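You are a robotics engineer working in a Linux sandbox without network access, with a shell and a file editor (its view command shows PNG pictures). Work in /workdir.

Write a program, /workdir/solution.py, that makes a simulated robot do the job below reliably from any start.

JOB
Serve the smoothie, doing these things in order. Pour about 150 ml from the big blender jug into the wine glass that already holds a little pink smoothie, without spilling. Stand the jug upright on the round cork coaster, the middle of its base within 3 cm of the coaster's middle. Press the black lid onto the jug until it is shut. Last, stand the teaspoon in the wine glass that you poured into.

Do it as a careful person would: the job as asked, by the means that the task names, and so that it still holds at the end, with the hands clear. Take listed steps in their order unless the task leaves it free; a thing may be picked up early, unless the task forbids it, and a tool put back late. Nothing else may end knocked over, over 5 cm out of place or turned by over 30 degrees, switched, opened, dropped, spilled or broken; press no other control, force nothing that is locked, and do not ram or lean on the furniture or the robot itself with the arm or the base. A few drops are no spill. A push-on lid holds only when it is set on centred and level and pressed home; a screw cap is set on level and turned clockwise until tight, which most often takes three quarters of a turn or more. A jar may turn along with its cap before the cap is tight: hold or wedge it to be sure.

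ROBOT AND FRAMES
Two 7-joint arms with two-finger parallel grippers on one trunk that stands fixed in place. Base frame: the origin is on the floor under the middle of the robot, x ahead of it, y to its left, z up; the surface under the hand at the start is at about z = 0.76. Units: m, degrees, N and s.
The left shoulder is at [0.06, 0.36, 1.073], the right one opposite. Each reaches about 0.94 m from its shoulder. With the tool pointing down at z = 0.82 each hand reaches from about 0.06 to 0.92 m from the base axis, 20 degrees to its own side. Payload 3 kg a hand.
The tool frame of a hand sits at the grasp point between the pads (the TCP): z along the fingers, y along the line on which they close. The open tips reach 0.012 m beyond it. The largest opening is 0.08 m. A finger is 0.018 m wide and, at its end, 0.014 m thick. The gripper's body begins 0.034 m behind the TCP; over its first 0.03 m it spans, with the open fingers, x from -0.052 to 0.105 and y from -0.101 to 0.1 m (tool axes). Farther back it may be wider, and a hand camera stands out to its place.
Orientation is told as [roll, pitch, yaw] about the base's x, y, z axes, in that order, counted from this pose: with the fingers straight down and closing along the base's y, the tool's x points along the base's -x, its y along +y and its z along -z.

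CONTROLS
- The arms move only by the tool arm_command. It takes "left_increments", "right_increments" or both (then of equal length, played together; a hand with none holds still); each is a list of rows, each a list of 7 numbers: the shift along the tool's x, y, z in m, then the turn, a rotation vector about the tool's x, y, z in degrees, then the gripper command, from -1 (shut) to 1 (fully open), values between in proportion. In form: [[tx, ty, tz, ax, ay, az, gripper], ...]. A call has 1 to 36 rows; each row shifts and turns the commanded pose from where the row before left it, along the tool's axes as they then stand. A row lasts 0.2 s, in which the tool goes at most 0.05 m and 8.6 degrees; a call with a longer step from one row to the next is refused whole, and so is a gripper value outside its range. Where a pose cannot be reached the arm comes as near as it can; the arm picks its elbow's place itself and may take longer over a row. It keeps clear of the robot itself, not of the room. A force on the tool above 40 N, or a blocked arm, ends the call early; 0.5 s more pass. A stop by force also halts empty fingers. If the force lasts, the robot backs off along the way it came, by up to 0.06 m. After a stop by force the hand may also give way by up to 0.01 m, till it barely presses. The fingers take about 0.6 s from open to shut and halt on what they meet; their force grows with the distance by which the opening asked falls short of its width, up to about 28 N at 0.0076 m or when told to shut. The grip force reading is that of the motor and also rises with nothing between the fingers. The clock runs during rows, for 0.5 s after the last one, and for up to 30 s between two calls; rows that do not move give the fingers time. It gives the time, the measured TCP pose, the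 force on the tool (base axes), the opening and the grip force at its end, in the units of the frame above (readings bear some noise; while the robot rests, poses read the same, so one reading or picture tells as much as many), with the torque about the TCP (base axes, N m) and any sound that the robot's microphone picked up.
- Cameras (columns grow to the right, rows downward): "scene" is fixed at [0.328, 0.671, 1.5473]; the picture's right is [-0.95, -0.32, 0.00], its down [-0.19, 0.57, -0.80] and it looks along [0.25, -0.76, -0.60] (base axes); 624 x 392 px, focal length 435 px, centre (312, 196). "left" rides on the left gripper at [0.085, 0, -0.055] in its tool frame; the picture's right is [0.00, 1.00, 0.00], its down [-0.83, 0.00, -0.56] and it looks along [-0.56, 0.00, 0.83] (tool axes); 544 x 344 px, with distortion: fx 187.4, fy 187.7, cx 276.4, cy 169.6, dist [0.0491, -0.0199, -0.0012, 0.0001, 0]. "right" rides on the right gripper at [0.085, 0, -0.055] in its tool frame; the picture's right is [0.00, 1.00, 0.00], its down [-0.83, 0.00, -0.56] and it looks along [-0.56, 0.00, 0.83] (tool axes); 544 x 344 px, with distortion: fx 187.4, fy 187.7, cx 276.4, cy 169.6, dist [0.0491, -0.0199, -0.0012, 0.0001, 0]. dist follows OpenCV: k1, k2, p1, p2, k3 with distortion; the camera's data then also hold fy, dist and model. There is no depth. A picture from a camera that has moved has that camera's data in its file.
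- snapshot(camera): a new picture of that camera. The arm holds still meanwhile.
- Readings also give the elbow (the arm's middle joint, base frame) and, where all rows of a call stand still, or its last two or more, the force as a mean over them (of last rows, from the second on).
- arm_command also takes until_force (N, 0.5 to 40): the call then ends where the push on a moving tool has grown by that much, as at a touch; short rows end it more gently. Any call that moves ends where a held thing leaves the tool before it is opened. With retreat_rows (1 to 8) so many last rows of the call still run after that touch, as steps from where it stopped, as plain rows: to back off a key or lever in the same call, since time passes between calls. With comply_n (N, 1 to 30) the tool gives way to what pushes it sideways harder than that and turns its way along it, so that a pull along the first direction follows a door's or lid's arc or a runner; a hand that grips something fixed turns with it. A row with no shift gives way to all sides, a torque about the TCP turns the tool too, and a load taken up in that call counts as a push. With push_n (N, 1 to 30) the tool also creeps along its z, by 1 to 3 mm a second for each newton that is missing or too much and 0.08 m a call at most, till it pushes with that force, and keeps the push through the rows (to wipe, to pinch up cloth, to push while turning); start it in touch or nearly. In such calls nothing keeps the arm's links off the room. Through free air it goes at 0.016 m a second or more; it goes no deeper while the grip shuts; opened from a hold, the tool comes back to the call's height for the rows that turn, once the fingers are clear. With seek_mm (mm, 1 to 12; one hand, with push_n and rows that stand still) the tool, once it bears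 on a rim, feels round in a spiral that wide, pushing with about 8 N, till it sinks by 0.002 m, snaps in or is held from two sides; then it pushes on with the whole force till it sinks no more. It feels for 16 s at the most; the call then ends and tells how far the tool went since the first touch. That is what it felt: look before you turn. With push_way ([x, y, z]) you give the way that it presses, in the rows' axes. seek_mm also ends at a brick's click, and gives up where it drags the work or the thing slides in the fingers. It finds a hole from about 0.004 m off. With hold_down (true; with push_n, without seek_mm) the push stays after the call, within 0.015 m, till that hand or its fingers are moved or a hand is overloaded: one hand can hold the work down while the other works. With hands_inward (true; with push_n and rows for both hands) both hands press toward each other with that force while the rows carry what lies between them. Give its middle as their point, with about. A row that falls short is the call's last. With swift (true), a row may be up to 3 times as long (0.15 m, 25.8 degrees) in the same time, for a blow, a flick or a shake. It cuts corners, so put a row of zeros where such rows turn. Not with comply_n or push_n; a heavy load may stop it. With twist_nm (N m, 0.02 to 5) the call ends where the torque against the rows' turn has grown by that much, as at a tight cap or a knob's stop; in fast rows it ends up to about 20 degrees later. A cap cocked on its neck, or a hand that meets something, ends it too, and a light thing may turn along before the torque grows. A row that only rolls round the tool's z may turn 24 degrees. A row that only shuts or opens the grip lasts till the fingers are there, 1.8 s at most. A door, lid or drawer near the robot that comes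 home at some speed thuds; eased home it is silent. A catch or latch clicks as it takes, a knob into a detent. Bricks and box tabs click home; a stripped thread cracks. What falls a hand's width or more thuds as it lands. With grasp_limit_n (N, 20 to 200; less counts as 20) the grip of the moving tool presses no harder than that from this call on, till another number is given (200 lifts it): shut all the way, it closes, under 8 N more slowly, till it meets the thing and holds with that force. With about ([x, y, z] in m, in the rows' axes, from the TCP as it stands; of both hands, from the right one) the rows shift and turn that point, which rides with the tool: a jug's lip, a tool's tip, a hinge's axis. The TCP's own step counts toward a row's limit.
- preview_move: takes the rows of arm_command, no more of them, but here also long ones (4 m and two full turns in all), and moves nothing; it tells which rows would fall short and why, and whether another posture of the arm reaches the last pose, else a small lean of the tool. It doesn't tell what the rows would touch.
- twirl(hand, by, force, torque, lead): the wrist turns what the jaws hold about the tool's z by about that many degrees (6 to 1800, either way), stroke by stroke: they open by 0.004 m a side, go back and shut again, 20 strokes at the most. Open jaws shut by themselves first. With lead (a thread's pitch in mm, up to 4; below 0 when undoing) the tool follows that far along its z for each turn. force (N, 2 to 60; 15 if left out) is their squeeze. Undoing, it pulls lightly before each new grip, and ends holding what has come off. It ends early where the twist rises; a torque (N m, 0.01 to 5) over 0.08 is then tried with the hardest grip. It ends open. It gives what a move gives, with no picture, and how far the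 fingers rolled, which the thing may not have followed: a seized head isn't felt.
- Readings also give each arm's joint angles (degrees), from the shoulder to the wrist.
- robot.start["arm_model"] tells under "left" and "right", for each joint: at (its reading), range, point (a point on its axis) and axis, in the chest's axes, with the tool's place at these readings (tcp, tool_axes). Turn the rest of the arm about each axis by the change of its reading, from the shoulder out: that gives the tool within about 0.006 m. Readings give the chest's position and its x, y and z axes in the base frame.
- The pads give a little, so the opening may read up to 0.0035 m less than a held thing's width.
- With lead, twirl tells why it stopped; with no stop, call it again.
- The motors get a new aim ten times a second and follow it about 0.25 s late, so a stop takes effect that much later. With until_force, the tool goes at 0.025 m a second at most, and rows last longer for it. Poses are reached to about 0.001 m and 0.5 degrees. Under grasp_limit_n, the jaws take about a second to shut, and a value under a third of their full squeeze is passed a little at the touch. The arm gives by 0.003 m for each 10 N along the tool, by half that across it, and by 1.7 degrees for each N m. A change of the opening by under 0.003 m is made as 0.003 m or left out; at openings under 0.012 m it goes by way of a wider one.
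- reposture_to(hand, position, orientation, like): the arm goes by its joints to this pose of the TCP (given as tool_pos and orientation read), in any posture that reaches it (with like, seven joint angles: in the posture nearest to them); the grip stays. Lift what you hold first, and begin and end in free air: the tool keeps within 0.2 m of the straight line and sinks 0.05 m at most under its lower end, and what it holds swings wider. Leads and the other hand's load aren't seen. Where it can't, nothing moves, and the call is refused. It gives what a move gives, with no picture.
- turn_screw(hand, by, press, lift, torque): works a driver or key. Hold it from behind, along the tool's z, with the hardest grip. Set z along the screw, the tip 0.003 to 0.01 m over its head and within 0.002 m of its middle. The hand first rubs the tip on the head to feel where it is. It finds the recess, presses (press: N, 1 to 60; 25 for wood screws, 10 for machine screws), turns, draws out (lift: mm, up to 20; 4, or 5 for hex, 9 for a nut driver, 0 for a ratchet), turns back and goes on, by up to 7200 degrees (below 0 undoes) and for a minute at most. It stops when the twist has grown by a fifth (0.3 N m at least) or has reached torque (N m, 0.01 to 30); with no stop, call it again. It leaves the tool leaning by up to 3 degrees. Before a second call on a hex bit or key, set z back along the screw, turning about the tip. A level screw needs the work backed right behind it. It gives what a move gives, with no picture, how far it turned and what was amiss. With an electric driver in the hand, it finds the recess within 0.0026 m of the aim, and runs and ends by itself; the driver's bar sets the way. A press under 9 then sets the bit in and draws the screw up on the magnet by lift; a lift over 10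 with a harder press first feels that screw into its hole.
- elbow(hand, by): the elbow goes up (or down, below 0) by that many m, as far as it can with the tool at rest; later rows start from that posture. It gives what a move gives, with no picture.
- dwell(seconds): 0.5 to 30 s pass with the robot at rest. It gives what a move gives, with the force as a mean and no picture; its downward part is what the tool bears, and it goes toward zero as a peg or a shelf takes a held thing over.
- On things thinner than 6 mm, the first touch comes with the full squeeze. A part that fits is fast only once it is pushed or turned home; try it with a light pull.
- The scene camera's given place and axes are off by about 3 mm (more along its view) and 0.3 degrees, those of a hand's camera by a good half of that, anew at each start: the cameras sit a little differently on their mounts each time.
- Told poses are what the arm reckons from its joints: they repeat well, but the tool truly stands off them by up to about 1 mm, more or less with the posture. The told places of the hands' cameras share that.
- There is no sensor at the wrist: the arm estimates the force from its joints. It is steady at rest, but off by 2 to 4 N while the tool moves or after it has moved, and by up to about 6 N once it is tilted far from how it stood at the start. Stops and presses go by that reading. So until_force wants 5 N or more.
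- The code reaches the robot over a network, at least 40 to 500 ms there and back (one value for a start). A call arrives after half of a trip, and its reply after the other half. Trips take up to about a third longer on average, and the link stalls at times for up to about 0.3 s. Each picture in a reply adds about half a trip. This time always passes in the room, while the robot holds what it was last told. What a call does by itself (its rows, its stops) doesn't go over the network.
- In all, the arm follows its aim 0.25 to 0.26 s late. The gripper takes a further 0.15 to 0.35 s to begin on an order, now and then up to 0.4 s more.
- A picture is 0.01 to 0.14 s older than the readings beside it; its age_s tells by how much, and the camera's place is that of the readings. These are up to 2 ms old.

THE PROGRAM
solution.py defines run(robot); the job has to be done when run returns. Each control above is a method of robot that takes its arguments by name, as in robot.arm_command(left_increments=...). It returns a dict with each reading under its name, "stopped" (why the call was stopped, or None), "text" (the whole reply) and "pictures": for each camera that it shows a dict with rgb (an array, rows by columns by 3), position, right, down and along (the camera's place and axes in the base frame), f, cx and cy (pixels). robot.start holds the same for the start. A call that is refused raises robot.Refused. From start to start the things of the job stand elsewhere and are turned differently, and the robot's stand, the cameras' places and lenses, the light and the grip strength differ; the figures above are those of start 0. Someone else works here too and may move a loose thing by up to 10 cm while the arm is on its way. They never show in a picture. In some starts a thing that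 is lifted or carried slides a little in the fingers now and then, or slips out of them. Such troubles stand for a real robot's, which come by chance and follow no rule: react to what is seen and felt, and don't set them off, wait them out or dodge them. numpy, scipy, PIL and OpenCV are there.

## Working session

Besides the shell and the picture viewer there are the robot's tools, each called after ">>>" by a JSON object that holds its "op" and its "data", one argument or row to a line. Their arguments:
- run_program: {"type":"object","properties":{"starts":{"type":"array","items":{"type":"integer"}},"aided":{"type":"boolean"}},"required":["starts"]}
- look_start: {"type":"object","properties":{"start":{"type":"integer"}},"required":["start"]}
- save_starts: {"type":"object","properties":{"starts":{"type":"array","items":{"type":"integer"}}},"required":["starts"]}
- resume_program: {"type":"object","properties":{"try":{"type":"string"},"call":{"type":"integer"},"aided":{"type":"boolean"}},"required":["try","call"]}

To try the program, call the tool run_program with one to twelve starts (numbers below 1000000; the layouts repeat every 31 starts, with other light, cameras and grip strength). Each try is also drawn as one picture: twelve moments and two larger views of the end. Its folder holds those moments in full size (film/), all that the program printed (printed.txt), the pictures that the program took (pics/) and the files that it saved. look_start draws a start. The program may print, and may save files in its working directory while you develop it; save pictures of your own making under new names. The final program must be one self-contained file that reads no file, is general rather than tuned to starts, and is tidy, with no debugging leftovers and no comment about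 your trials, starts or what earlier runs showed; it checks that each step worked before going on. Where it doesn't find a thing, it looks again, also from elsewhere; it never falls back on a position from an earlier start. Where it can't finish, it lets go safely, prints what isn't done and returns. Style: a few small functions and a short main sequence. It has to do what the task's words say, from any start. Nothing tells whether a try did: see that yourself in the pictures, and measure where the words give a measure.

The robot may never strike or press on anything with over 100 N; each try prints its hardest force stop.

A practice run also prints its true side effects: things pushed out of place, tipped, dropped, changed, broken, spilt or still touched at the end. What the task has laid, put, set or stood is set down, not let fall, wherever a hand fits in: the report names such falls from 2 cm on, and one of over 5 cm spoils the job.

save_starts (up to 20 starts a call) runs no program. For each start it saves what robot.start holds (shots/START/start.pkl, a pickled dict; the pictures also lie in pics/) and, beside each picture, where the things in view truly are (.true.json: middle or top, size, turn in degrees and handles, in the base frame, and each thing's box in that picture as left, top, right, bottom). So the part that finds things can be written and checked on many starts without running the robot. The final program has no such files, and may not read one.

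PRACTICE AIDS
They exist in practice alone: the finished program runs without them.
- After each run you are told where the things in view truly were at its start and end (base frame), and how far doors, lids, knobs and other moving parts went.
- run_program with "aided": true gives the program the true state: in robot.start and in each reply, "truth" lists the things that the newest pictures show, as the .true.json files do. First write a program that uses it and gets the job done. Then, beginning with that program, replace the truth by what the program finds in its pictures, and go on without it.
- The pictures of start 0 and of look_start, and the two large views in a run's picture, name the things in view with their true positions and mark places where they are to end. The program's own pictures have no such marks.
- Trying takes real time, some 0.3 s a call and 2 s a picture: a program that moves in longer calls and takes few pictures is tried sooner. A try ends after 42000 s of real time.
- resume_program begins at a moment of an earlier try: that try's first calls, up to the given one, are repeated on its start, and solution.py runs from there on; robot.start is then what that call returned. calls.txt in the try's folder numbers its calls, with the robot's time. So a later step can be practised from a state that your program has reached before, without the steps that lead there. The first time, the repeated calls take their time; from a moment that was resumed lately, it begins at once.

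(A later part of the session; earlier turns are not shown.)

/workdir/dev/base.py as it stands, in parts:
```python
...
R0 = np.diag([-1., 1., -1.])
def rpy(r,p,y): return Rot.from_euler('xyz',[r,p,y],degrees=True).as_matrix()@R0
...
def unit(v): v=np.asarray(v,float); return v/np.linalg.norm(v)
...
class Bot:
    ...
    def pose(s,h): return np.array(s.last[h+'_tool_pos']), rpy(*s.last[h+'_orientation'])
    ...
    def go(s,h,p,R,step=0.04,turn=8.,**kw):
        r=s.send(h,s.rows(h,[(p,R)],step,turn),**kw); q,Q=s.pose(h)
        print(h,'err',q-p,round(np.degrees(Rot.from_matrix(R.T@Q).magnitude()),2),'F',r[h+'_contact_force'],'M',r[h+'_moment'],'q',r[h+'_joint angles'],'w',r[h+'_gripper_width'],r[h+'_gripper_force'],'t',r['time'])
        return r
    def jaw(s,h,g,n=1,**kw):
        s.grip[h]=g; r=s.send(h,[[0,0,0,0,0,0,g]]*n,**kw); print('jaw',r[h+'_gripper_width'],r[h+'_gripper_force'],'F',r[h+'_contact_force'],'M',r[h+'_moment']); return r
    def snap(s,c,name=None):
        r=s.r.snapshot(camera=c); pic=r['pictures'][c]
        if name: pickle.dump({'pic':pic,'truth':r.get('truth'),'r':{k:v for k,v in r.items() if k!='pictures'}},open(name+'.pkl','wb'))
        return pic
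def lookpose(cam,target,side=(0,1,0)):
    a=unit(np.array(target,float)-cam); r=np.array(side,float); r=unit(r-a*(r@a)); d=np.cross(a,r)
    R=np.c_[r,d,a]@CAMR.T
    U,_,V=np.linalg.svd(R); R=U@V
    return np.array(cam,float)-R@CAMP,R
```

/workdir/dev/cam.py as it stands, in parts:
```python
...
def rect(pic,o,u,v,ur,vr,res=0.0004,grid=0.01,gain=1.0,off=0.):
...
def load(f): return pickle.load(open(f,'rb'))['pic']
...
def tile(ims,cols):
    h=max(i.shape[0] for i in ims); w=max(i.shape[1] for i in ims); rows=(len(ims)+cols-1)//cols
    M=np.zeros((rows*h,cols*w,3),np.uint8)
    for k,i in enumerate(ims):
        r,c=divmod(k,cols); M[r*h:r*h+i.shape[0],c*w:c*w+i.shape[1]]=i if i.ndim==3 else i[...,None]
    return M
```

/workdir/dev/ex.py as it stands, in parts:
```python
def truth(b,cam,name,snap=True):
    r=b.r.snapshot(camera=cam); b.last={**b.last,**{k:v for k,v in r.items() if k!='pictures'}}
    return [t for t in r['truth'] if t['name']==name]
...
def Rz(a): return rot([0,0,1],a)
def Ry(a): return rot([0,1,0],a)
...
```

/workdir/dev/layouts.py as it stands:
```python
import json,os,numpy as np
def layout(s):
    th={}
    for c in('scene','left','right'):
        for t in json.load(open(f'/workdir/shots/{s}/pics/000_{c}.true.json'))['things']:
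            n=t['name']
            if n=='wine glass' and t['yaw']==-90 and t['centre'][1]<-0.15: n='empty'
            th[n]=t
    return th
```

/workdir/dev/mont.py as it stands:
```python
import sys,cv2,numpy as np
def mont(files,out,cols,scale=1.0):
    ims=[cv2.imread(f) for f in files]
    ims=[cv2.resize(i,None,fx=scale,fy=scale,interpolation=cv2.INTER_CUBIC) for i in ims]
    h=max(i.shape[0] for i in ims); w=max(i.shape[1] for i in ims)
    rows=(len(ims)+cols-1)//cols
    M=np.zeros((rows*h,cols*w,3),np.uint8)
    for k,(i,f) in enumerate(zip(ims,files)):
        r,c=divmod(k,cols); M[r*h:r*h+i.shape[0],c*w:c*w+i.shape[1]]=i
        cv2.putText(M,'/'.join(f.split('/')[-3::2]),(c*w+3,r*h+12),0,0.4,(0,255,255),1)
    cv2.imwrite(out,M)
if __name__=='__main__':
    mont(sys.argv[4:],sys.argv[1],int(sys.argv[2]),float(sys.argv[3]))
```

```bash
cd /workdir; python3 - <<'EOF'
import sys; sys.path.insert(0,'dev')
from layouts import *
for s in range(31):
    L=layout(s); g=np.array(L['wine glass']['centre'][:2]); c=np.array(L['coaster']['centre'][:2]); j=np.array(L['blender jug']['centre'][:2])+[0,0.031]; sp=L['teaspoon']
    d=c-g; h=np.array(sp['handles'][0][:2])-sp['centre'][:2]
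    sh=g-[0.06,0.36]
    print(s,'jug',j.round(2),'glass',g.round(2),'coaster',c.round(2),'c-g %.3f @%4.0f'%(np.hypot(*d),np.degrees(np.arctan2(d[1],d[0]))%360),'sh %.3f @%4.0f'%(np.hypot(*sh),np.degrees(np.arctan2(-sh[1],-sh[0]))%360),'j-g %.2f j-c %.2f'%(np.hypot(*(j-g)),np.hypot(*(j-c))),'spoon',np.round(sp['centre'][:2],2),'handle@%4.0f'%np.degrees(np.arctan2(h[1],h[0])),'s-j %.2f s-c %.2f'%(np.hypot(*(j-sp['centre'][:2])),np.hypot(*(c-sp['centre'][:2]))))
EOF
cat > dev/e12.py <<'EOF'
def run(robot):
    b=Bot(robot); b.grip['right']=0.2; b.grip['left']=-1
    b.jaw('left',1); p,R=b.pose('left'); b.go('left',p+[0,0,0.12],R); b.go('left',[0.5,0.35,1.2],R)
    S=np.array([0.515,-0.244,0.767]); hd=unit([0.018,-0.008,0]); 
    b.go('right',[0.6,-0.2,1.15],rpy(0,0,0))
    R=rpy(0,0,-24)
    b.go('right',S+[0,0,0.12],R); b.snap('right','sp_top1')
    b.go('right',S+[0,0,0.05]+hd*0.04,R); b.snap('right','sp_top2')
    R2=rpy(0,0,66); b.go('right',S+[0,0,0.05],R2); b.go('right',S+[0,0,0.025],R2); b.snap('right','sp_side')
    b.go('right',S+[0,0,0.05],R2); b.go('right',S+[0,0,0.05],R); b.jaw('right',-0.1)
    for d in (0.06,0.03,0.0,-0.015):
        q=S+hd*d; b.go('right',q+[0,0,0.02],R); b.go('right',np.r_[q[:2],0.7735],R,step=0.01); b.jaw('right',-1,2); print(d,truth(b,'right','teaspoon')); b.jaw('right',-0.1); b.go('right',q+[0,0,0.02],R)
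EOF
cat dev/base.py dev/ex.py dev/e12.py > solution.py; tail -1 runs/015_start25/calls.txt
```

```text
0 jug [ 0.57 -0.1 ] glass [0.84 0.04] coaster [0.57 0.06] c-g 0.280 @ 174 sh 0.849 @ 158 j-g 0.31 j-c 0.16 spoon [ 0.41 -0.17] handle@ -15 s-j 0.18 s-c 0.28
1 jug [0.7 0. ] glass [0.74 0.31] coaster [0.63 0.16] c-g 0.180 @ 233 sh 0.681 @ 175 j-g 0.31 j-c 0.18 spoon [ 0.6  -0.31] handle@ -15 s-j 0.33 s-c 0.47
2 jug [ 0.65 -0.02] glass [ 0.94 -0.02] coaster [ 0.46 -0.  ] c-g 0.473 @ 178 sh 0.955 @ 157 j-g 0.29 j-c 0.18 spoon [ 0.5  -0.15] handle@ -72 s-j 0.20 s-c 0.15
3 jug [0.62 0.03] glass [0.85 0.15] coaster [ 0.46 -0.03] c-g 0.430 @ 204 sh 0.819 @ 165 j-g 0.26 j-c 0.17 spoon [ 0.45 -0.24] handle@ -99 s-j 0.32 s-c 0.22
4 jug [ 0.57 -0.05] glass [0.67 0.25] coaster [0.4 0. ] c-g 0.361 @ 223 sh 0.616 @ 169 j-g 0.31 j-c 0.18 spoon [ 0.55 -0.26] handle@ -28 s-j 0.21 s-c 0.30
5 jug [0.63 0.12] glass [0.81 0.06] coaster [0.46 0.14] c-g 0.359 @ 167 sh 0.809 @ 158 j-g 0.19 j-c 0.17 spoon [ 0.56 -0.32] handle@-145 s-j 0.45 s-c 0.47
6 jug [ 0.55 -0.17] glass [0.73 0.15] coaster [0.43 0.06] c-g 0.317 @ 196 sh 0.704 @ 163 j-g 0.37 j-c 0.26 spoon [ 0.56 -0.4 ] handle@  74 s-j 0.23 s-c 0.48
7 jug [ 0.62 -0.1 ] glass [0.82 0.26] coaster [0.5  0.07] c-g 0.372 @ 209 sh 0.769 @ 172 j-g 0.41 j-c 0.21 spoon [ 0.45 -0.15] handle@ -12 s-j 0.17 s-c 0.23
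8 jug [ 0.59 -0.08] glass [0.68 0.09] coaster [0.48 0.06] c-g 0.207 @ 187 sh 0.679 @ 156 j-g 0.19 j-c 0.18 spoon [ 0.44 -0.14] handle@-125 s-j 0.16 s-c 0.20
9 jug [ 0.53 -0.01] glass [0.81 0.22] coaster [0.39 0.13] c-g 0.420 @ 191 sh 0.760 @ 169 j-g 0.36 j-c 0.20 spoon [ 0.52 -0.34] handle@-152 s-j 0.33 s-c 0.49
10 jug [ 0.55 -0.21] glass [ 0.78 -0.01] coaster [0.49 0.09] c-g 0.300 @ 162 sh 0.807 @ 153 j-g 0.30 j-c 0.30 spoon [ 0.6  -0.43] handle@  96 s-j 0.23 s-c 0.53
11 jug [0.64 0.08] glass [0.86 0.11] coaster [0.46 0.09] c-g 0.403 @ 183 sh 0.835 @ 163 j-g 0.23 j-c 0.18 spoon [ 0.49 -0.08] handle@ -69 s-j 0.22 s-c 0.18
12 jug [ 0.48 -0.1 ] glass [0.65 0.07] coaster [0.4  0.06] c-g 0.246 @ 183 sh 0.656 @ 154 j-g 0.24 j-c 0.18 spoon [ 0.39 -0.38] handle@  69 s-j 0.30 s-c 0.44
13 jug [ 0.65 -0.04] glass [0.68 0.2 ] coaster [0.5  0.12] c-g 0.190 @ 203 sh 0.639 @ 165 j-g 0.24 j-c 0.22 spoon [ 0.57 -0.32] handle@  87 s-j 0.29 s-c 0.44
14 jug [ 0.66 -0.06] glass [0.82 0.08] coaster [0.66 0.11] c-g 0.158 @ 168 sh 0.805 @ 160 j-g 0.21 j-c 0.17 spoon [ 0.55 -0.46] handle@  55 s-j 0.41 s-c 0.58
15 jug [ 0.4  -0.16] glass [ 0.74 -0.01] coaster [0.61 0.06] c-g 0.149 @ 152 sh 0.776 @ 151 j-g 0.37 j-c 0.30 spoon [ 0.55 -0.38] handle@ 125 s-j 0.27 s-c 0.44
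16 jug [ 0.54 -0.25] glass [0.68 0.17] coaster [ 0.65 -0.01] c-g 0.183 @ 258 sh 0.654 @ 163 j-g 0.45 j-c 0.27 spoon [ 0.43 -0.4 ] handle@ -96 s-j 0.19 s-c 0.45
17 jug [ 0.62 -0.05] glass [0.87 0.18] coaster [0.47 0.04] c-g 0.426 @ 199 sh 0.831 @ 167 j-g 0.34 j-c 0.17 spoon [ 0.55 -0.35] handle@ -15 s-j 0.31 s-c 0.40
18 jug [ 0.6 -0.1] glass [0.8  0.01] coaster [0.49 0.05] c-g 0.313 @ 173 sh 0.814 @ 155 j-g 0.23 j-c 0.19 spoon [ 0.46 -0.28] handle@  72 s-j 0.23 s-c 0.34
19 jug [ 0.64 -0.06] glass [0.85 0.09] coaster [0.49 0.08] c-g 0.361 @ 181 sh 0.834 @ 161 j-g 0.26 j-c 0.21 spoon [ 0.48 -0.34] handle@ 145 s-j 0.33 s-c 0.43
20 jug [0.57 0.  ] glass [0.72 0.3 ] coaster [0.44 0.16] c-g 0.309 @ 207 sh 0.662 @ 175 j-g 0.33 j-c 0.20 spoon [ 0.47 -0.31] handle@ 152 s-j 0.33 s-c 0.47
21 jug [ 0.62 -0.05] glass [0.92 0.25] coaster [0.65 0.13] c-g 0.299 @ 204 sh 0.866 @ 173 j-g 0.43 j-c 0.18 spoon [ 0.56 -0.29] handle@-111 s-j 0.25 s-c 0.43
22 jug [ 0.65 -0.05] glass [0.78 0.17] coaster [0.56 0.12] c-g 0.236 @ 193 sh 0.749 @ 165 j-g 0.26 j-c 0.20 spoon [ 0.44 -0.07] handle@ 129 s-j 0.21 s-c 0.22
23 jug [0.57 0.1 ] glass [0.7  0.24] coaster [0.41 0.05] c-g 0.351 @ 214 sh 0.653 @ 170 j-g 0.19 j-c 0.17 spoon [ 0.44 -0.25] handle@-133 s-j 0.38 s-c 0.30
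24 jug [ 0.6  -0.17] glass [0.7  0.17] coaster [0.52 0.09] c-g 0.197 @ 203 sh 0.668 @ 163 j-g 0.35 j-c 0.27 spoon [ 0.46 -0.08] handle@  96 s-j 0.16 s-c 0.18
25 jug [0.54 0.07] glass [0.85 0.16] coaster [0.7  0.11] c-g 0.154 @ 198 sh 0.813 @ 166 j-g 0.32 j-c 0.17 spoon [ 0.52 -0.24] handle@ -24 s-j 0.32 s-c 0.40
26 jug [ 0.63 -0.06] glass [0.7  0.26] coaster [0.62 0.11] c-g 0.164 @ 240 sh 0.650 @ 171 j-g 0.32 j-c 0.17 spoon [ 0.48 -0.14] handle@-131 s-j 0.17 s-c 0.29
27 jug [ 0.47 -0.11] glass [ 0.67 -0.03] coaster [0.58 0.12] c-g 0.172 @ 122 sh 0.725 @ 148 j-g 0.22 j-c 0.26 spoon [ 0.56 -0.35] handle@ 165 s-j 0.26 s-c 0.47
28 jug [0.64 0.01] glass [0.78 0.14] coaster [ 0.46 -0.03] c-g 0.360 @ 207 sh 0.754 @ 163 j-g 0.19 j-c 0.18 spoon [ 0.51 -0.35] handle@   6 s-j 0.38 s-c 0.32
29 jug [0.6  0.02] glass [0.82 0.17] coaster [0.42 0.01] c-g 0.435 @ 202 sh 0.786 @ 166 j-g 0.27 j-c 0.18 spoon [ 0.51 -0.26] handle@  84 s-j 0.30 s-c 0.29
30 jug [ 0.62 -0.05] glass [0.71 0.15] coaster [ 0.45 -0.01] c-g 0.303 @ 212 sh 0.682 @ 162 j-g 0.22 j-c 0.17 spoon [ 0.49 -0.23] handle@ -62 s-j 0.22 s-c 0.22
195 197.0 s snapshot
```

>>> {"op": "resume_program", "data": {
  "try": "015_start25",
  "call": 195,
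  "aided": true
}}

```text
start 25: the program ran to its end; ended at 243 s after 38 calls; force stops 0; side effects: none; picture: runs/016_start25/film.png
truly, at the start (base frame, m): blender jug middle [0.54, 0.041, 0.873], turned 90.0 degrees; wine glass middle [0.847, 0.157, 0.86], turned 45.0 degrees; coaster middle [0.701, 0.109, 0.763], turned -169.0 degrees; teaspoon middle [0.515, -0.244, 0.767], turned 156.0 degrees
truly, at the end (base frame, m): blender jug middle [0.677, 0.113, 0.879], turned 0.0 degrees; wine glass middle [0.847, 0.157, 0.86], turned 45.0 degrees; coaster middle [0.701, 0.108, 0.763], turned -170.0 degrees; teaspoon middle [0.514, -0.244, 0.767], turned 156.0 degrees; wine glass middle [0.775, -0.245, 0.86], turned -90.0 degrees; tall glass middle [0.77, -0.345, 0.835], turned -90.0 degrees; shot glass of chia seeds middle [0.828, -0.108, 0.798], turned -90.0 degrees; blender lid middle [0.708, 0.106, 1.0], turned -90.0 degrees; strawberry middle [0.773, -0.522, 0.782], turned 40.0 degrees; strawberry plate middle [0.795, -0.5, 0.77], turned -90.0 degrees; strawberry middle [0.822, -0.482, 0.779], turned 162.0 degrees; strawberry middle [0.818, -0.525, 0.781], turned -140.0 degrees; shot glass of sesame seeds middle [0.891, -0.063, 0.798], turned -90.0 degrees; shot glass of hemp seeds middle [0.928, -0.117, 0.798], turned -90.0 degrees
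truly, parts that move: blender speed dial turns from 0 (shut) to 90 (open) degrees: 0 at the start, 0 to 0 on the way, 0 at the end
tilt': 1, 'foot_top_z': [0.76, 0.775], 'handles': [[0.533, -0.252, 0.767]]}]
jaw 0.036 0.1 F [1.2, -0.8, -1.4] M [0.07, 0.12, -0.02]
right err [-0.0003  0.0001 -0.0001] 0.45 F [0.4, -0.4, -1.3] M [-0.02, 0.09, -0.09] q [0.3, 26.3, 8.6, 132.6, -9.6, 21.4, 40.7] w 0.036 0.1 t 225.0
right err [ 0.0003 -0.0004 -0.0004] 0.17 F [0.2, 0.5, -0.9] M [-0.03, -0.01, -0.03] q [2.5, 23.9, 8.1, 137.2, -10.3, 19.5, 43.5] w 0.036 0.0 t 225.9
right err [0.0003 0.001  0.0006] 0.28 F [0.8, -1.0, -0.6] M [0.06, 0.12, -0.16] q [3.2, 26.0, 7.4, 136.5, -10.8, 18.2, 44.0] w 0.036 0.0 t 226.9
jaw 0.007 35.6 F [0.8, -1.0, -0.5] M [0.06, 0.12, -0.15]
0.03 [{'name': 'teaspoon', 'centre': [0.514, -0.243, 0.767], 'size': [0.14, 0.029, 0.014], 'yaw': 156.0, 'tilt': 5, 'foot_top_z': [0.759, 0.775], 'handles': [[0.532, -0.251, 0.767]]}]
jaw 0.036 0.0 F [0.8, -1.0, -0.5] M [0.06, 0.12, -0.16]
right err [-0.0003 -0.0007  0.    ] 0.41 F [0.7, -0.3, -1.6] M [0.0, 0.01, -0.05] q [2.6, 23.8, 8.0, 137.2, -10.0, 19.5, 43.7] w 0.036 0.0 t 230.9
right err [ 0.0002 -0.0001 -0.0001] 0.42 F [0.5, 0.3, -0.6] M [-0.07, 0.09, -0.01] q [4.1, 21.6, 8.4, 141.9, -10.0, 16.6, 45.4] w 0.036 0.1 t 231.7
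right err [ 0.0001  0.0005 -0.0001] 0.14 F [-0.3, 0.5, -0.6] M [-0.05, 0.17, 0.13] q [5.3, 23.9, 7.1, 141.0, -11.1, 15.6, 46.4] w 0.036 0.0 t 232.8
jaw 0.0053 36.3 F [-0.3, 0.6, -0.6] M [-0.06, 0.17, 0.13]
0.0 [{'name': 'teaspoon', 'centre': [0.514, -0.243, 0.767], 'size': [0.14, 0.029, 0.014], 'yaw': 156.0, 'tilt': 4, 'foot_top_z': [0.759, 0.775], 'handles': [[0.532, -0.251, 0.767]]}]
jaw 0.036 0.1 F [-0.3, 0.6, -0.6] M [-0.07, 0.18, 0.13]
right err [-0.0004 -0.0003  0.    ] 0.14 F [-0.5, -0.2, 0.0] M [0.04, -0.05, 0.0] q [4.6, 21.5, 8.0, 141.8, -10.2, 17.3, 45.7] w 0.036 0.1 t 236.5
right err [ 0.0003  0.0003 -0.0001] 0.17 F [0.3, 0.0, -0.4] M [-0.04, 0.23, -0.04] q [5.8, 20.4, 7.9, 143.9, -10.4, 16.1, 47.1] w 0.036 0.2 t 237.4
right err [-0.0002  0.0002  0.    ] 0.32 F [0.1, 0.3, -0.6] M [-0.05, 0.09, 0.16] q [6.6, 22.8, 6.9, 143.3, -11.1, 14.4, 48.0] w 0.036 0.0 t 238.4
jaw 0.0049 36.1 F [0.0, 0.4, -0.3] M [-0.05, 0.1, 0.16]
-0.015 [{'name': 'teaspoon', 'centre': [0.514, -0.243, 0.767], 'size': [0.14, 0.029, 0.014], 'yaw': 156.0, 'tilt': 2, 'foot_top_z': [0.76, 0.775], 'handles': [[0.532, -0.251, 0.767]]}]
jaw 0.0357 0.1 F [0.0, 0.4, -0.5] M [-0.05, 0.09, 0.16]
right err [ 0.0006 -0.0004 -0.0003] 0.46 F [0.5, -0.3, -0.6] M [-0.03, 0.15, -0.05] q [5.1, 20.5, 8.3, 144.1, -9.9, 15.6, 46.3] w 0.0357 0.1 t 242.6
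```

```bash
cd /workdir; grep -E "^jaw 0.00|^0.06" runs/016_start25/printed.txt | cut -c1-200; python3 - <<'EOF'
import sys; sys.path.insert(0,'dev')
from cam import *
S=np.array([0.515,-0.244,0.76]); hd=np.array([np.cos(np.radians(-24)),np.sin(np.radians(-24)),0]); n=np.array([-hd[1],hd[0],0])
ims=[rect(load('runs/016_start25/sp_top1.pkl'),S+[0,0,0.007],hd,n,(-0.09,0.09),(-0.03,0.03),res=0.0002),rect(load('runs/016_start25/sp_top2.pkl'),S+[0,0,0.007],hd,n,(-0.09,0.09),(-0.03,0.03),res=0.0002),
 rect(load('runs/016_start25/sp_side.pkl'),S,hd,[0,0,1],(-0.09,0.09),(-0.02,0.04),res=0.0002)]
ims+=[load('runs/016_start25/sp_top1.pkl')['rgb'][...,::-1]]
cv2.imwrite('v/a.png',tile(ims,2))
EOF
```

```text
jaw 0.008 36.0 F [0.9, -0.8, -0.7] M [0.06, 0.16, -0.06]
0.06 [{'name': 'teaspoon', 'centre': [0.515, -0.244, 0.767], 'size': [0.14, 0.029, 0.014], 'yaw': 155.0, 'tilt': 1, 'foot_top_z': [0.76, 0.775], 'handles': [[0.533, -0.252, 0.767]]}]
jaw 0.007 35.6 F [0.8, -1.0, -0.5] M [0.06, 0.12, -0.15]
jaw 0.0053 36.3 F [-0.3, 0.6, -0.6] M [-0.06, 0.17, 0.13]
jaw 0.0049 36.1 F [0.0, 0.4, -0.3] M [-0.05, 0.1, 0.16]
```

View /workdir/v/a.png

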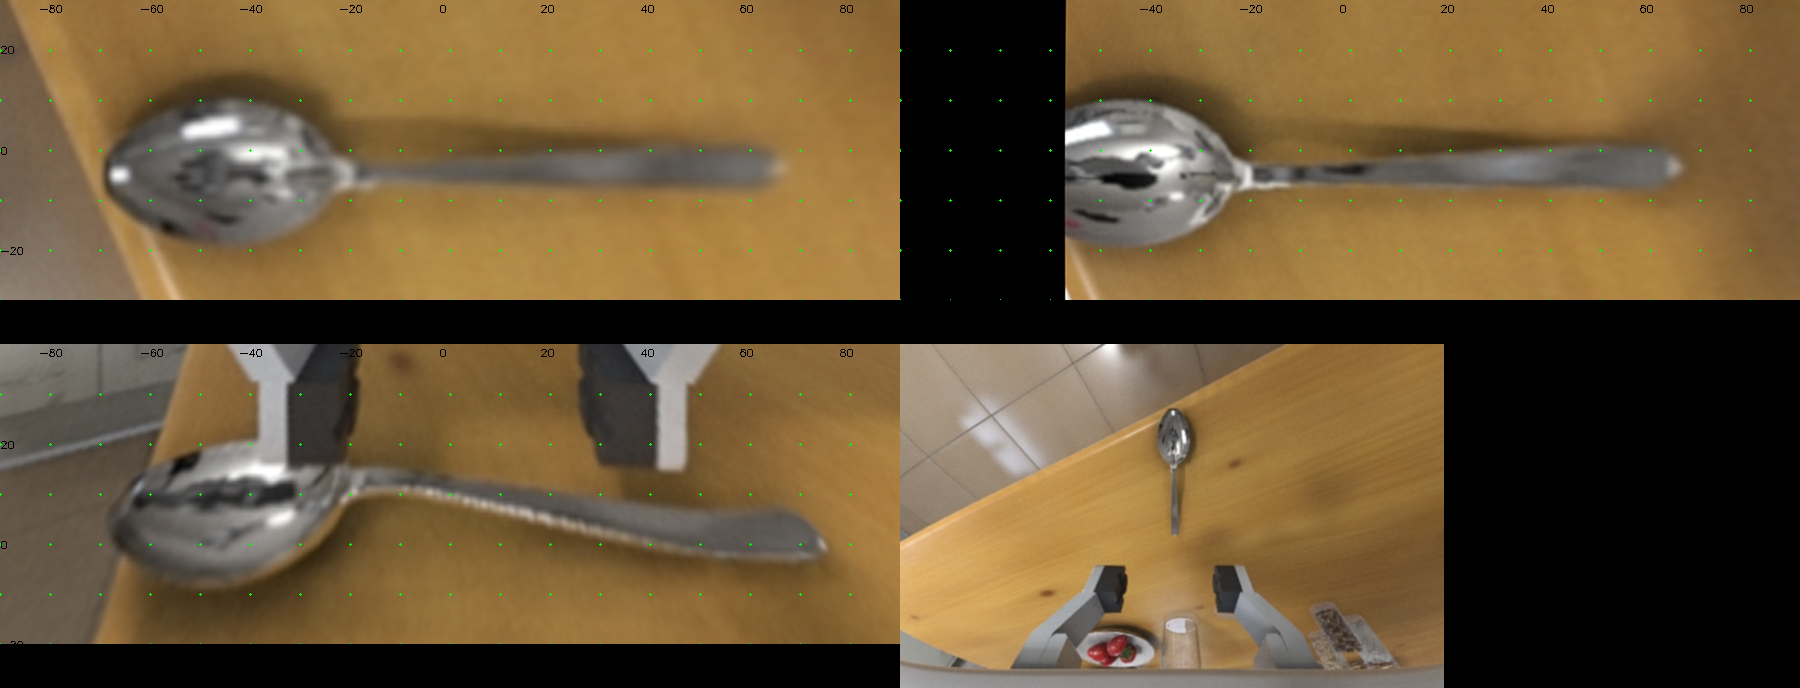

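```bash
cd /workdir; cat > dev/e13.py <<'EOF'
def aim(h,g): return Rz(h)@Ry(-g)@R0   # fingers tipped by g from straight down toward heading h; camera behind/below
def sp(b,cam,h):
    for t in truth(b,cam,'teaspoon'):
        p,R=b.pose(h); print('   spoon',t['centre'],t['tilt'],t['foot_top_z'],'in',h,R.T@(t['centre']-p),R.T@unit(np.array(t['handles'][0])-t['centre']))
def run(robot):
    b=Bot(robot); b.grip['right']=-0.1; b.grip['left']=1
    S=np.array([0.514,-0.244,0.7735]); hd=unit([0.018,-0.008,0]); G=np.array([0.847,0.157,0.76])
    R=rpy(0,0,-24); q=S-0.005*hd
    b.go('right',q+[0,0,0.02],R); b.go('right',q,R,step=0.01); b.jaw('right',-1); b.go('right',q+[0,0,0.1],R,step=0.02); sp(b,'right','right')
    H=np.array([0.5,-0.05,1.2]); RH=aim(50,90)
    b.go('right',[0.48,-0.2,1.15],rpy(0,0,20)); b.go('right',H,RH); 
    end=H+RH@[-0.063,0,0.011]
    gam,lam=20,10; RL=Rz(50)@Ry(gam-lam)@R0
    b.jaw('left',0); b.go('left',end-RL[:,2]*0.06+[0,0.1,0.02],RL); b.go('left',end-RL[:,2]*0.04,RL); sp(b,'left','right'); b.snap('scene')
    b.go('left',end,RL,step=0.015); b.jaw('left',-1); sp(b,'left','left'); b.jaw('right',0.2); 
    b.go('right',H-RH[:,2]*0.08,RH); sp(b,'left','left'); b.snap('right')
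    b.go('right',*lookpose(np.array([0.80,-0.12,1.05]),G+[0,0,0.2],(-1,0,0)))
    for a in (-30,-110): b.go('left',[0.6,0.1,1.25],rpy(0,0,a))
    h=-14; e=Rz(h)@[1,0,0]; RI=aim(h,gam)@Rz(180); down=aim(h,lam)[:,2]
    b.go('left',G+[0,0,0.22]-0.128*down,RI); sp(b,'left','left'); sp(b,'right','left')
    b.go('left',G+[0,0,0.105]-0.128*down,RI,step=0.01); sp(b,'right','left'); b.snap('left')
    b.go('left',G+[0,0,0.08]-0.128*down,RI,step=0.003,until_force=5); sp(b,'right','left')
    b.jaw('left',0.2); sp(b,'right','left'); p,R=b.pose('left'); b.go('left',p-R[:,2]*0.08,R); sp(b,'right','left'); print(truth(b,'left','wine glass'))
EOF
cat dev/base.py dev/ex.py dev/e13.py > solution.py; tail -1 runs/016_start25/calls.txt
```

```text
233 242.6 s arm_command
```

>>> {"op": "resume_program", "data": {
  "try": "016_start25",
  "call": 233,
  "aided": true
}}

```text
start 25: the program ran to its end; ended at 289 s after 35 calls; force stops 0; side effects: none; picture: runs/017_start25/film.png
truly, at the start (base frame, m): blender jug middle [0.54, 0.041, 0.873], turned 90.0 degrees; wine glass middle [0.847, 0.157, 0.86], turned 45.0 degrees; coaster middle [0.701, 0.109, 0.763], turned -169.0 degrees; teaspoon middle [0.515, -0.244, 0.767], turned 156.0 degrees
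truly, at the end (base frame, m): blender jug middle [0.677, 0.113, 0.879], turned 0.0 degrees; wine glass middle [0.847, 0.157, 0.86], turned 45.0 degrees; coaster middle [0.701, 0.108, 0.763], turned -170.0 degrees; teaspoon middle [0.831, 0.161, 0.923], turned -14.0 degrees; blender lid middle [0.708, 0.106, 1.0], turned -90.0 degrees; paper straw middle [0.873, 0.386, 0.868], turned -84.0 degrees; paper straw middle [0.885, 0.389, 0.868], turned -50.0 degrees; paper straw middle [0.892, 0.396, 0.868], turned -37.0 degrees; paper straw middle [0.897, 0.403, 0.868], turned -26.0 degrees; wine glass middle [0.775, -0.245, 0.86], turned -90.0 degrees; paper straw middle [0.9, 0.412, 0.868], turned -14.0 degrees; paper straw middle [0.845, 0.435, 0.868], turned 145.0 degrees; paper straw middle [0.898, 0.426, 0.868], turned 15.0 degrees; paper straw middle [0.852, 0.441, 0.868], turned 134.0 degrees; paper straw middle [0.892, 0.437, 0.868], turned 48.0 degrees; glass of straws middle [0.869, 0.416, 0.835], turned -90.0 degrees
truly, parts that move: blender speed dial turns from 0 (shut) to 90 (open) degrees: 0 at the start, 0 to 0 on the way, 0 at the end
6 0.0 F [0.8, -0.1, -0.9] M [0.36, 0.37, 0.18]
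right err [-0.0002  0.0002 -0.0001] 0.28 F [0.1, 0.2, -1.4] M [0.38, 0.46, 0.14] q [8.2, -41.2, 19.3, 157.2, 138.6, 41.9, -132.5] w 0.0476 0.1 t 265.9
   spoon [0.505, -0.045, 1.204] 90 [1.135, 1.274] in left [-0.0059 -0.0004  0.0585] [ 0.1359  0.027  -0.9904]
right err [-0.1454 -0.0358  0.0562] 23.4 F [0.1, 0.3, -0.5] M [0.22, 0.3, -0.06] q [-92.8, -83.1, 75.1, 117.3, 136.9, 101.7, -91.6] w 0.0476 0.1 t 270.9
left err [-0.0009  0.      0.0007] 0.49 F [0.5, 0.4, 1.7] M [-0.3, -0.06, -0.03] q [6.9, 9.1, 21.3, 81.1, -3.5, 90.8, -1.9] w 0.0095 35.6 t 273.7
left err [ 0.0002  0.0007 -0.0008] 0.2 F [0.3, 1.3, 1.5] M [-0.12, 0.06, 0.04] q [3.0, 9.1, 25.4, 81.7, -3.8, 90.1, -82.1] w 0.0095 35.8 t 276.5
left err [-0.0002  0.0003  0.0014] 0.4 F [0.9, 0.1, 1.1] M [-0.1, 0.22, -0.23] q [-5.2, 36.8, 28.9, 70.6, -21.2, 56.9, -169.4] w 0.0095 35.6 t 279.4
   spoon [0.838, 0.16, 1.05] 82 [0.979, 1.12] in left [-0.0076 -0.0003  0.0585] [ 0.1384 -0.003  -0.9904]
   spoon [0.837, 0.16, 1.049] 82 [0.979, 1.12] in left [-0.0088 -0.0001  0.0591] [ 0.195  -0.0146 -0.9807]
left err [ 0.0002 -0.0004 -0.001 ] 0.39 F [1.1, 0.6, 2.5] M [-0.06, 0.08, -0.05] q [-5.6, 41.9, 26.8, 79.5, -24.3, 43.7, -166.9] w 0.0095 35.6 t 282.9
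   spoon [0.837, 0.159, 0.933] 82 [0.863, 1.003] in left [-0.0084 -0.0002  0.0577] [ 0.1819 -0.0064 -0.9833]
STOP stopped in row 6 (left hand): the force on the tool changed by as much as was asked; the commanded pose now lies on the row's line, as far along as the tool got
left err [ 0.0007 -0.0003  0.0153] 0.39 F [2.0, 0.9, 3.4] M [-0.12, 0.26, 0.06] q [-5.4, 42.6, 26.6, 79.7, -24.6, 42.9, -166.7] w 0.0095 36.1 t 285.2
   spoon [0.838, 0.159, 0.925] 82 [0.855, 0.995] in left [-0.0076 -0.0002  0.0572] [ 0.1819 -0.0064 -0.9833]
jaw 0.0483 0.0 F [2.1, 0.8, 2.9] M [-0.12, 0.29, 0.06]
   spoon [0.831, 0.161, 0.923] 76 [0.854, 0.993] in left [-0.0152 -0.0005  0.0567] [ 0.0853  0.0182 -0.9962]
left err [-0.0007  0.0003 -0.0006] 0.48 F [0.9, 0.0, 2.3] M [0.03, 0.14, -0.13] q [-8.8, 32.8, 29.6, 84.8, -21.6, 47.3, -167.8] w 0.0483 0.1 t 288.3
   spoon [0.831, 0.161, 0.923] 76 [0.854, 0.993] in left [-0.0143  0.0007  0.1364] [ 0.0853  0.01   -0.9963]
[{'name': 'wine glass', 'centre': [0.847, 0.157, 0.86], 'size': [0.077, 0.077, 0.2], 'yaw': 45.0, 'tilt': 0, 'foot_top_z': [0.76, 0.959]}, {'name': 'wine glass', 'centre': [0.775, -0.245, 0.86], 'size': [0.077, 0.077, 0.2], 'yaw': -90.0, 'tilt': 0, 'foot_top_z': [0.76, 0.959]}]
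```

```bash
cd /workdir; head -24 runs/017_start25/printed.txt | cut -c1-200; python3 dev/mont.py v/a.png 4 0.85 $(ls runs/017_start25/pics/*.png | tail -14)
```

```text
right err [-0.0002  0.0002  0.0005] 0.32 F [0.1, -0.1, -0.4] M [0.0, -0.05, -0.01] q [4.8, 19.9, 8.3, 142.9, -9.5, 17.7, 46.0] w 0.0357 0.1 t 243.4
right err [-0.0001  0.0006 -0.0005] 0.3 F [0.6, -0.5, -0.5] M [-0.08, 0.13, 0.22] q [5.9, 23.5, 6.9, 142.0, -10.9, 15.2, 46.7] w 0.0357 0.1 t 244.7
jaw 0.0046 35.7 F [0.5, -0.3, -0.3] M [-0.08, 0.14, 0.21]
right err [ 0.0001 -0.0005 -0.0001] 0.3 F [0.3, -0.6, -1.0] M [-0.03, 0.04, 0.13] q [2.5, 6.9, 11.8, 144.3, -3.1, 29.1, 40.7] w 0.0046 36.0 t 247.8
   spoon [0.514, -0.245, 0.868] 0 [0.86, 0.875] in right [-0.0051 -0.0005  0.0054] [-0.9988 -0.0027  0.049 ]
right err [-0.0001 -0.0014  0.0009] 0.46 F [1.2, 1.0, -0.6] M [-0.1, 0.05, -0.11] q [5.9, -20.6, 12.9, 128.0, 5.2, 72.0, -3.5] w 0.0046 36.3 t 250.3
right err [ 0.0005  0.0007 -0.0002] 0.36 F [-0.4, -0.2, -1.1] M [0.18, 0.28, 0.06] q [4.8, -25.8, 26.2, 144.0, 146.7, 39.7, -141.5] w 0.0046 36.0 t 254.1
jaw 0.0399 0.0 F [0.6, -0.4, 1.1] M [-0.05, -0.07, -0.05]
left err [-0.0005  0.0008  0.001 ] 0.28 F [1.1, 0.7, 0.7] M [-0.25, 0.08, 0.03] q [11.0, 3.9, 18.8, 73.4, 9.1, 104.8, 82.0] w 0.0399 0.0 t 257.6
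left err [ 0.0005 -0.0005  0.0002] 0.26 F [0.6, 0.2, 3.2] M [0.02, -0.07, -0.03] q [18.7, 12.9, 23.2, 69.1, 5.0, 98.6, 92.0] w 0.0399 0.0 t 259.1
   spoon [0.504, -0.045, 1.205] 90 [1.135, 1.274] in right [-0.0057  0.0004  0.0058] [-1. -0.  0.]
left err [-0.001   0.0001 -0.0004] 0.33 F [0.4, 0.5, 1.6] M [-0.18, -0.02, 0.11] q [18.2, 9.4, 23.0, 79.7, 6.3, 91.2, 90.9] w 0.0399 0.0 t 260.9
jaw 0.0095 36.0 F [1.1, -0.2, 1.5] M [-0.16, -0.03, 0.1]
   spoon [0.504, -0.045, 1.204] 90 [1.135, 1.274] in left [-0.006  -0.      0.0585] [ 0.1736 -0.0052 -0.9848]
jaw 0.0476 0.0 F [0.8, -0.1, -0.9] M [0.36, 0.37, 0.18]
right err [-0.0002  0.0002 -0.0001] 0.28 F [0.1, 0.2, -1.4] M [0.38, 0.46, 0.14] q [8.2, -41.2, 19.3, 157.2, 138.6, 41.9, -132.5] w 0.0476 0.1 t 265.9
   spoon [0.505, -0.045, 1.204] 90 [1.135, 1.274] in left [-0.0059 -0.0004  0.0585] [ 0.1359  0.027  -0.9904]
right err [-0.1454 -0.0358  0.0562] 23.4 F [0.1, 0.3, -0.5] M [0.22, 0.3, -0.06] q [-92.8, -83.1, 75.1, 117.3, 136.9, 101.7, -91.6] w 0.0476 0.1 t 270.9
left err [-0.0009  0.      0.0007] 0.49 F [0.5, 0.4, 1.7] M [-0.3, -0.06, -0.03] q [6.9, 9.1, 21.3, 81.1, -3.5, 90.8, -1.9] w 0.0095 35.6 t 273.7
left err [ 0.0002  0.0007 -0.0008] 0.2 F [0.3, 1.3, 1.5] M [-0.12, 0.06, 0.04] q [3.0, 9.1, 25.4, 81.7, -3.8, 90.1, -82.1] w 0.0095 35.8 t 276.5
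left err [-0.0002  0.0003  0.0014] 0.4 F [0.9, 0.1, 1.1] M [-0.1, 0.22, -0.23] q [-5.2, 36.8, 28.9, 70.6, -21.2, 56.9, -169.4] w 0.0095 35.6 t 279.4
   spoon [0.838, 0.16, 1.05] 82 [0.979, 1.12] in left [-0.0076 -0.0003  0.0585] [ 0.1384 -0.003  -0.9904]
   spoon [0.837, 0.16, 1.049] 82 [0.979, 1.12] in left [-0.0088 -0.0001  0.0591] [ 0.195  -0.0146 -0.9807]
left err [ 0.0002 -0.0004 -0.001 ] 0.39 F [1.1, 0.6, 2.5] M [-0.06, 0.08, -0.05] q [-5.6, 41.9, 26.8, 79.5, -24.3, 43.7, -166.9] w 0.0095 35.6 t 282.9
```

View /workdir/v/a.png

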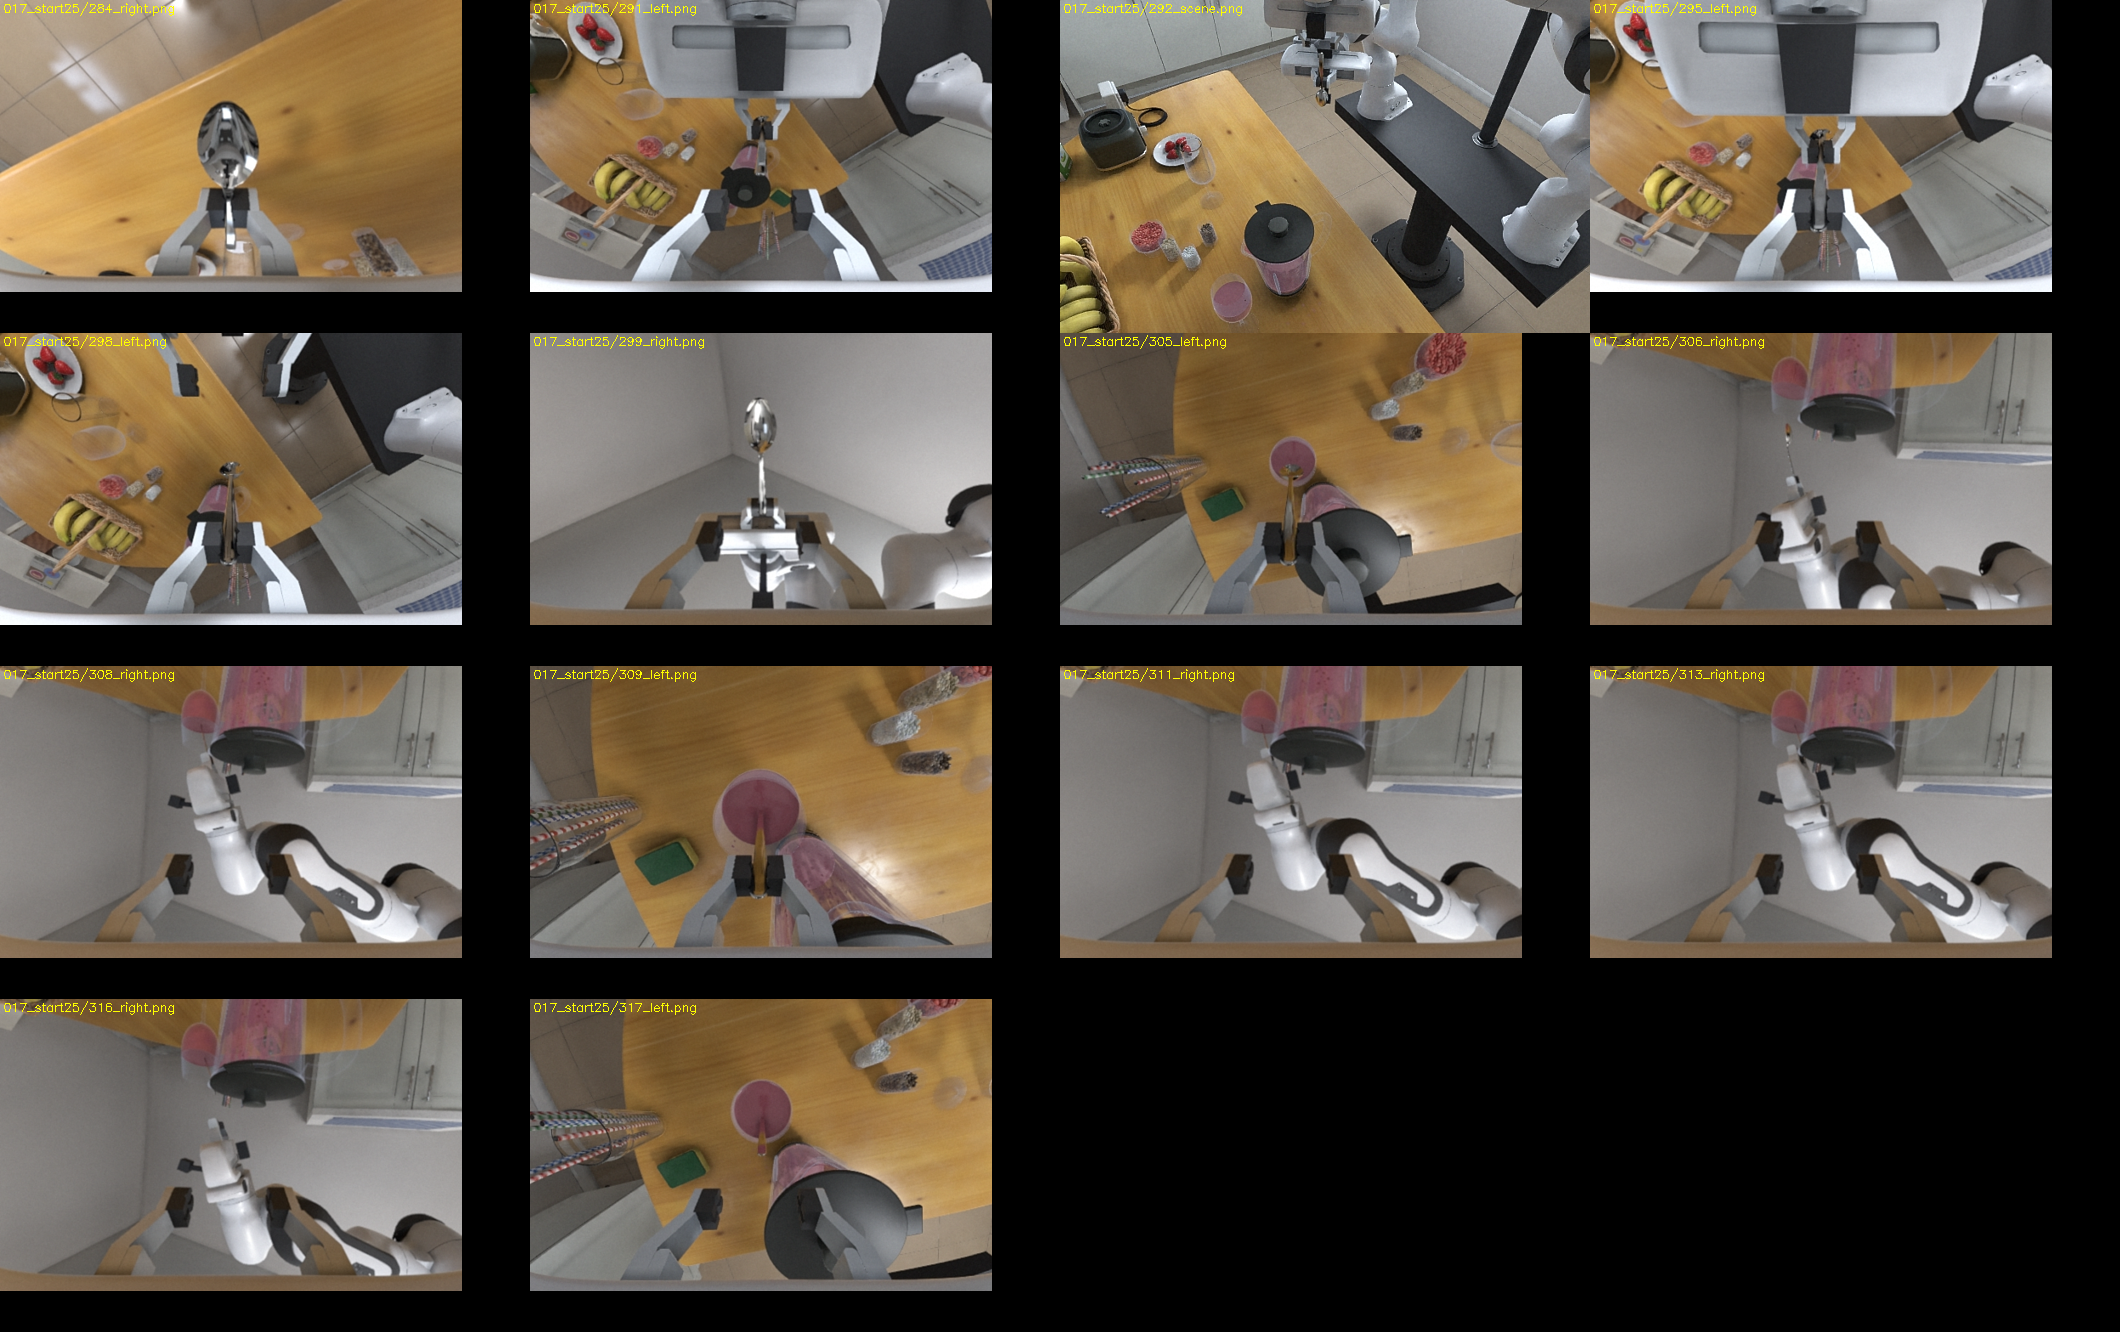

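```bash
cd /workdir; python3 dev/mont.py v/a.png 4 0.9 $(for s in 0 2 5 8 11 14 17 21; do echo shots/$s/pics/000_left.png shots/$s/pics/000_right.png; done); python3 - <<'EOF'
import sys; sys.path.insert(0,'dev')
from cam import *
ims=[]
for s in range(0,12):
    for c in('left','right'):
        im=cv2.imread(f'shots/{s}/pics/000_{c}.png')
        ims.append(cv2.resize(np.c_[im[205:300,140:215].transpose(2,0,1),im[205:300,335:410].transpose(2,0,1)].transpose(1,2,0),None,fx=2,fy=2,interpolation=cv2.INTER_CUBIC))
cv2.imwrite('v/b.png',tile(ims,6))
EOF
```

```text
(no output)
```

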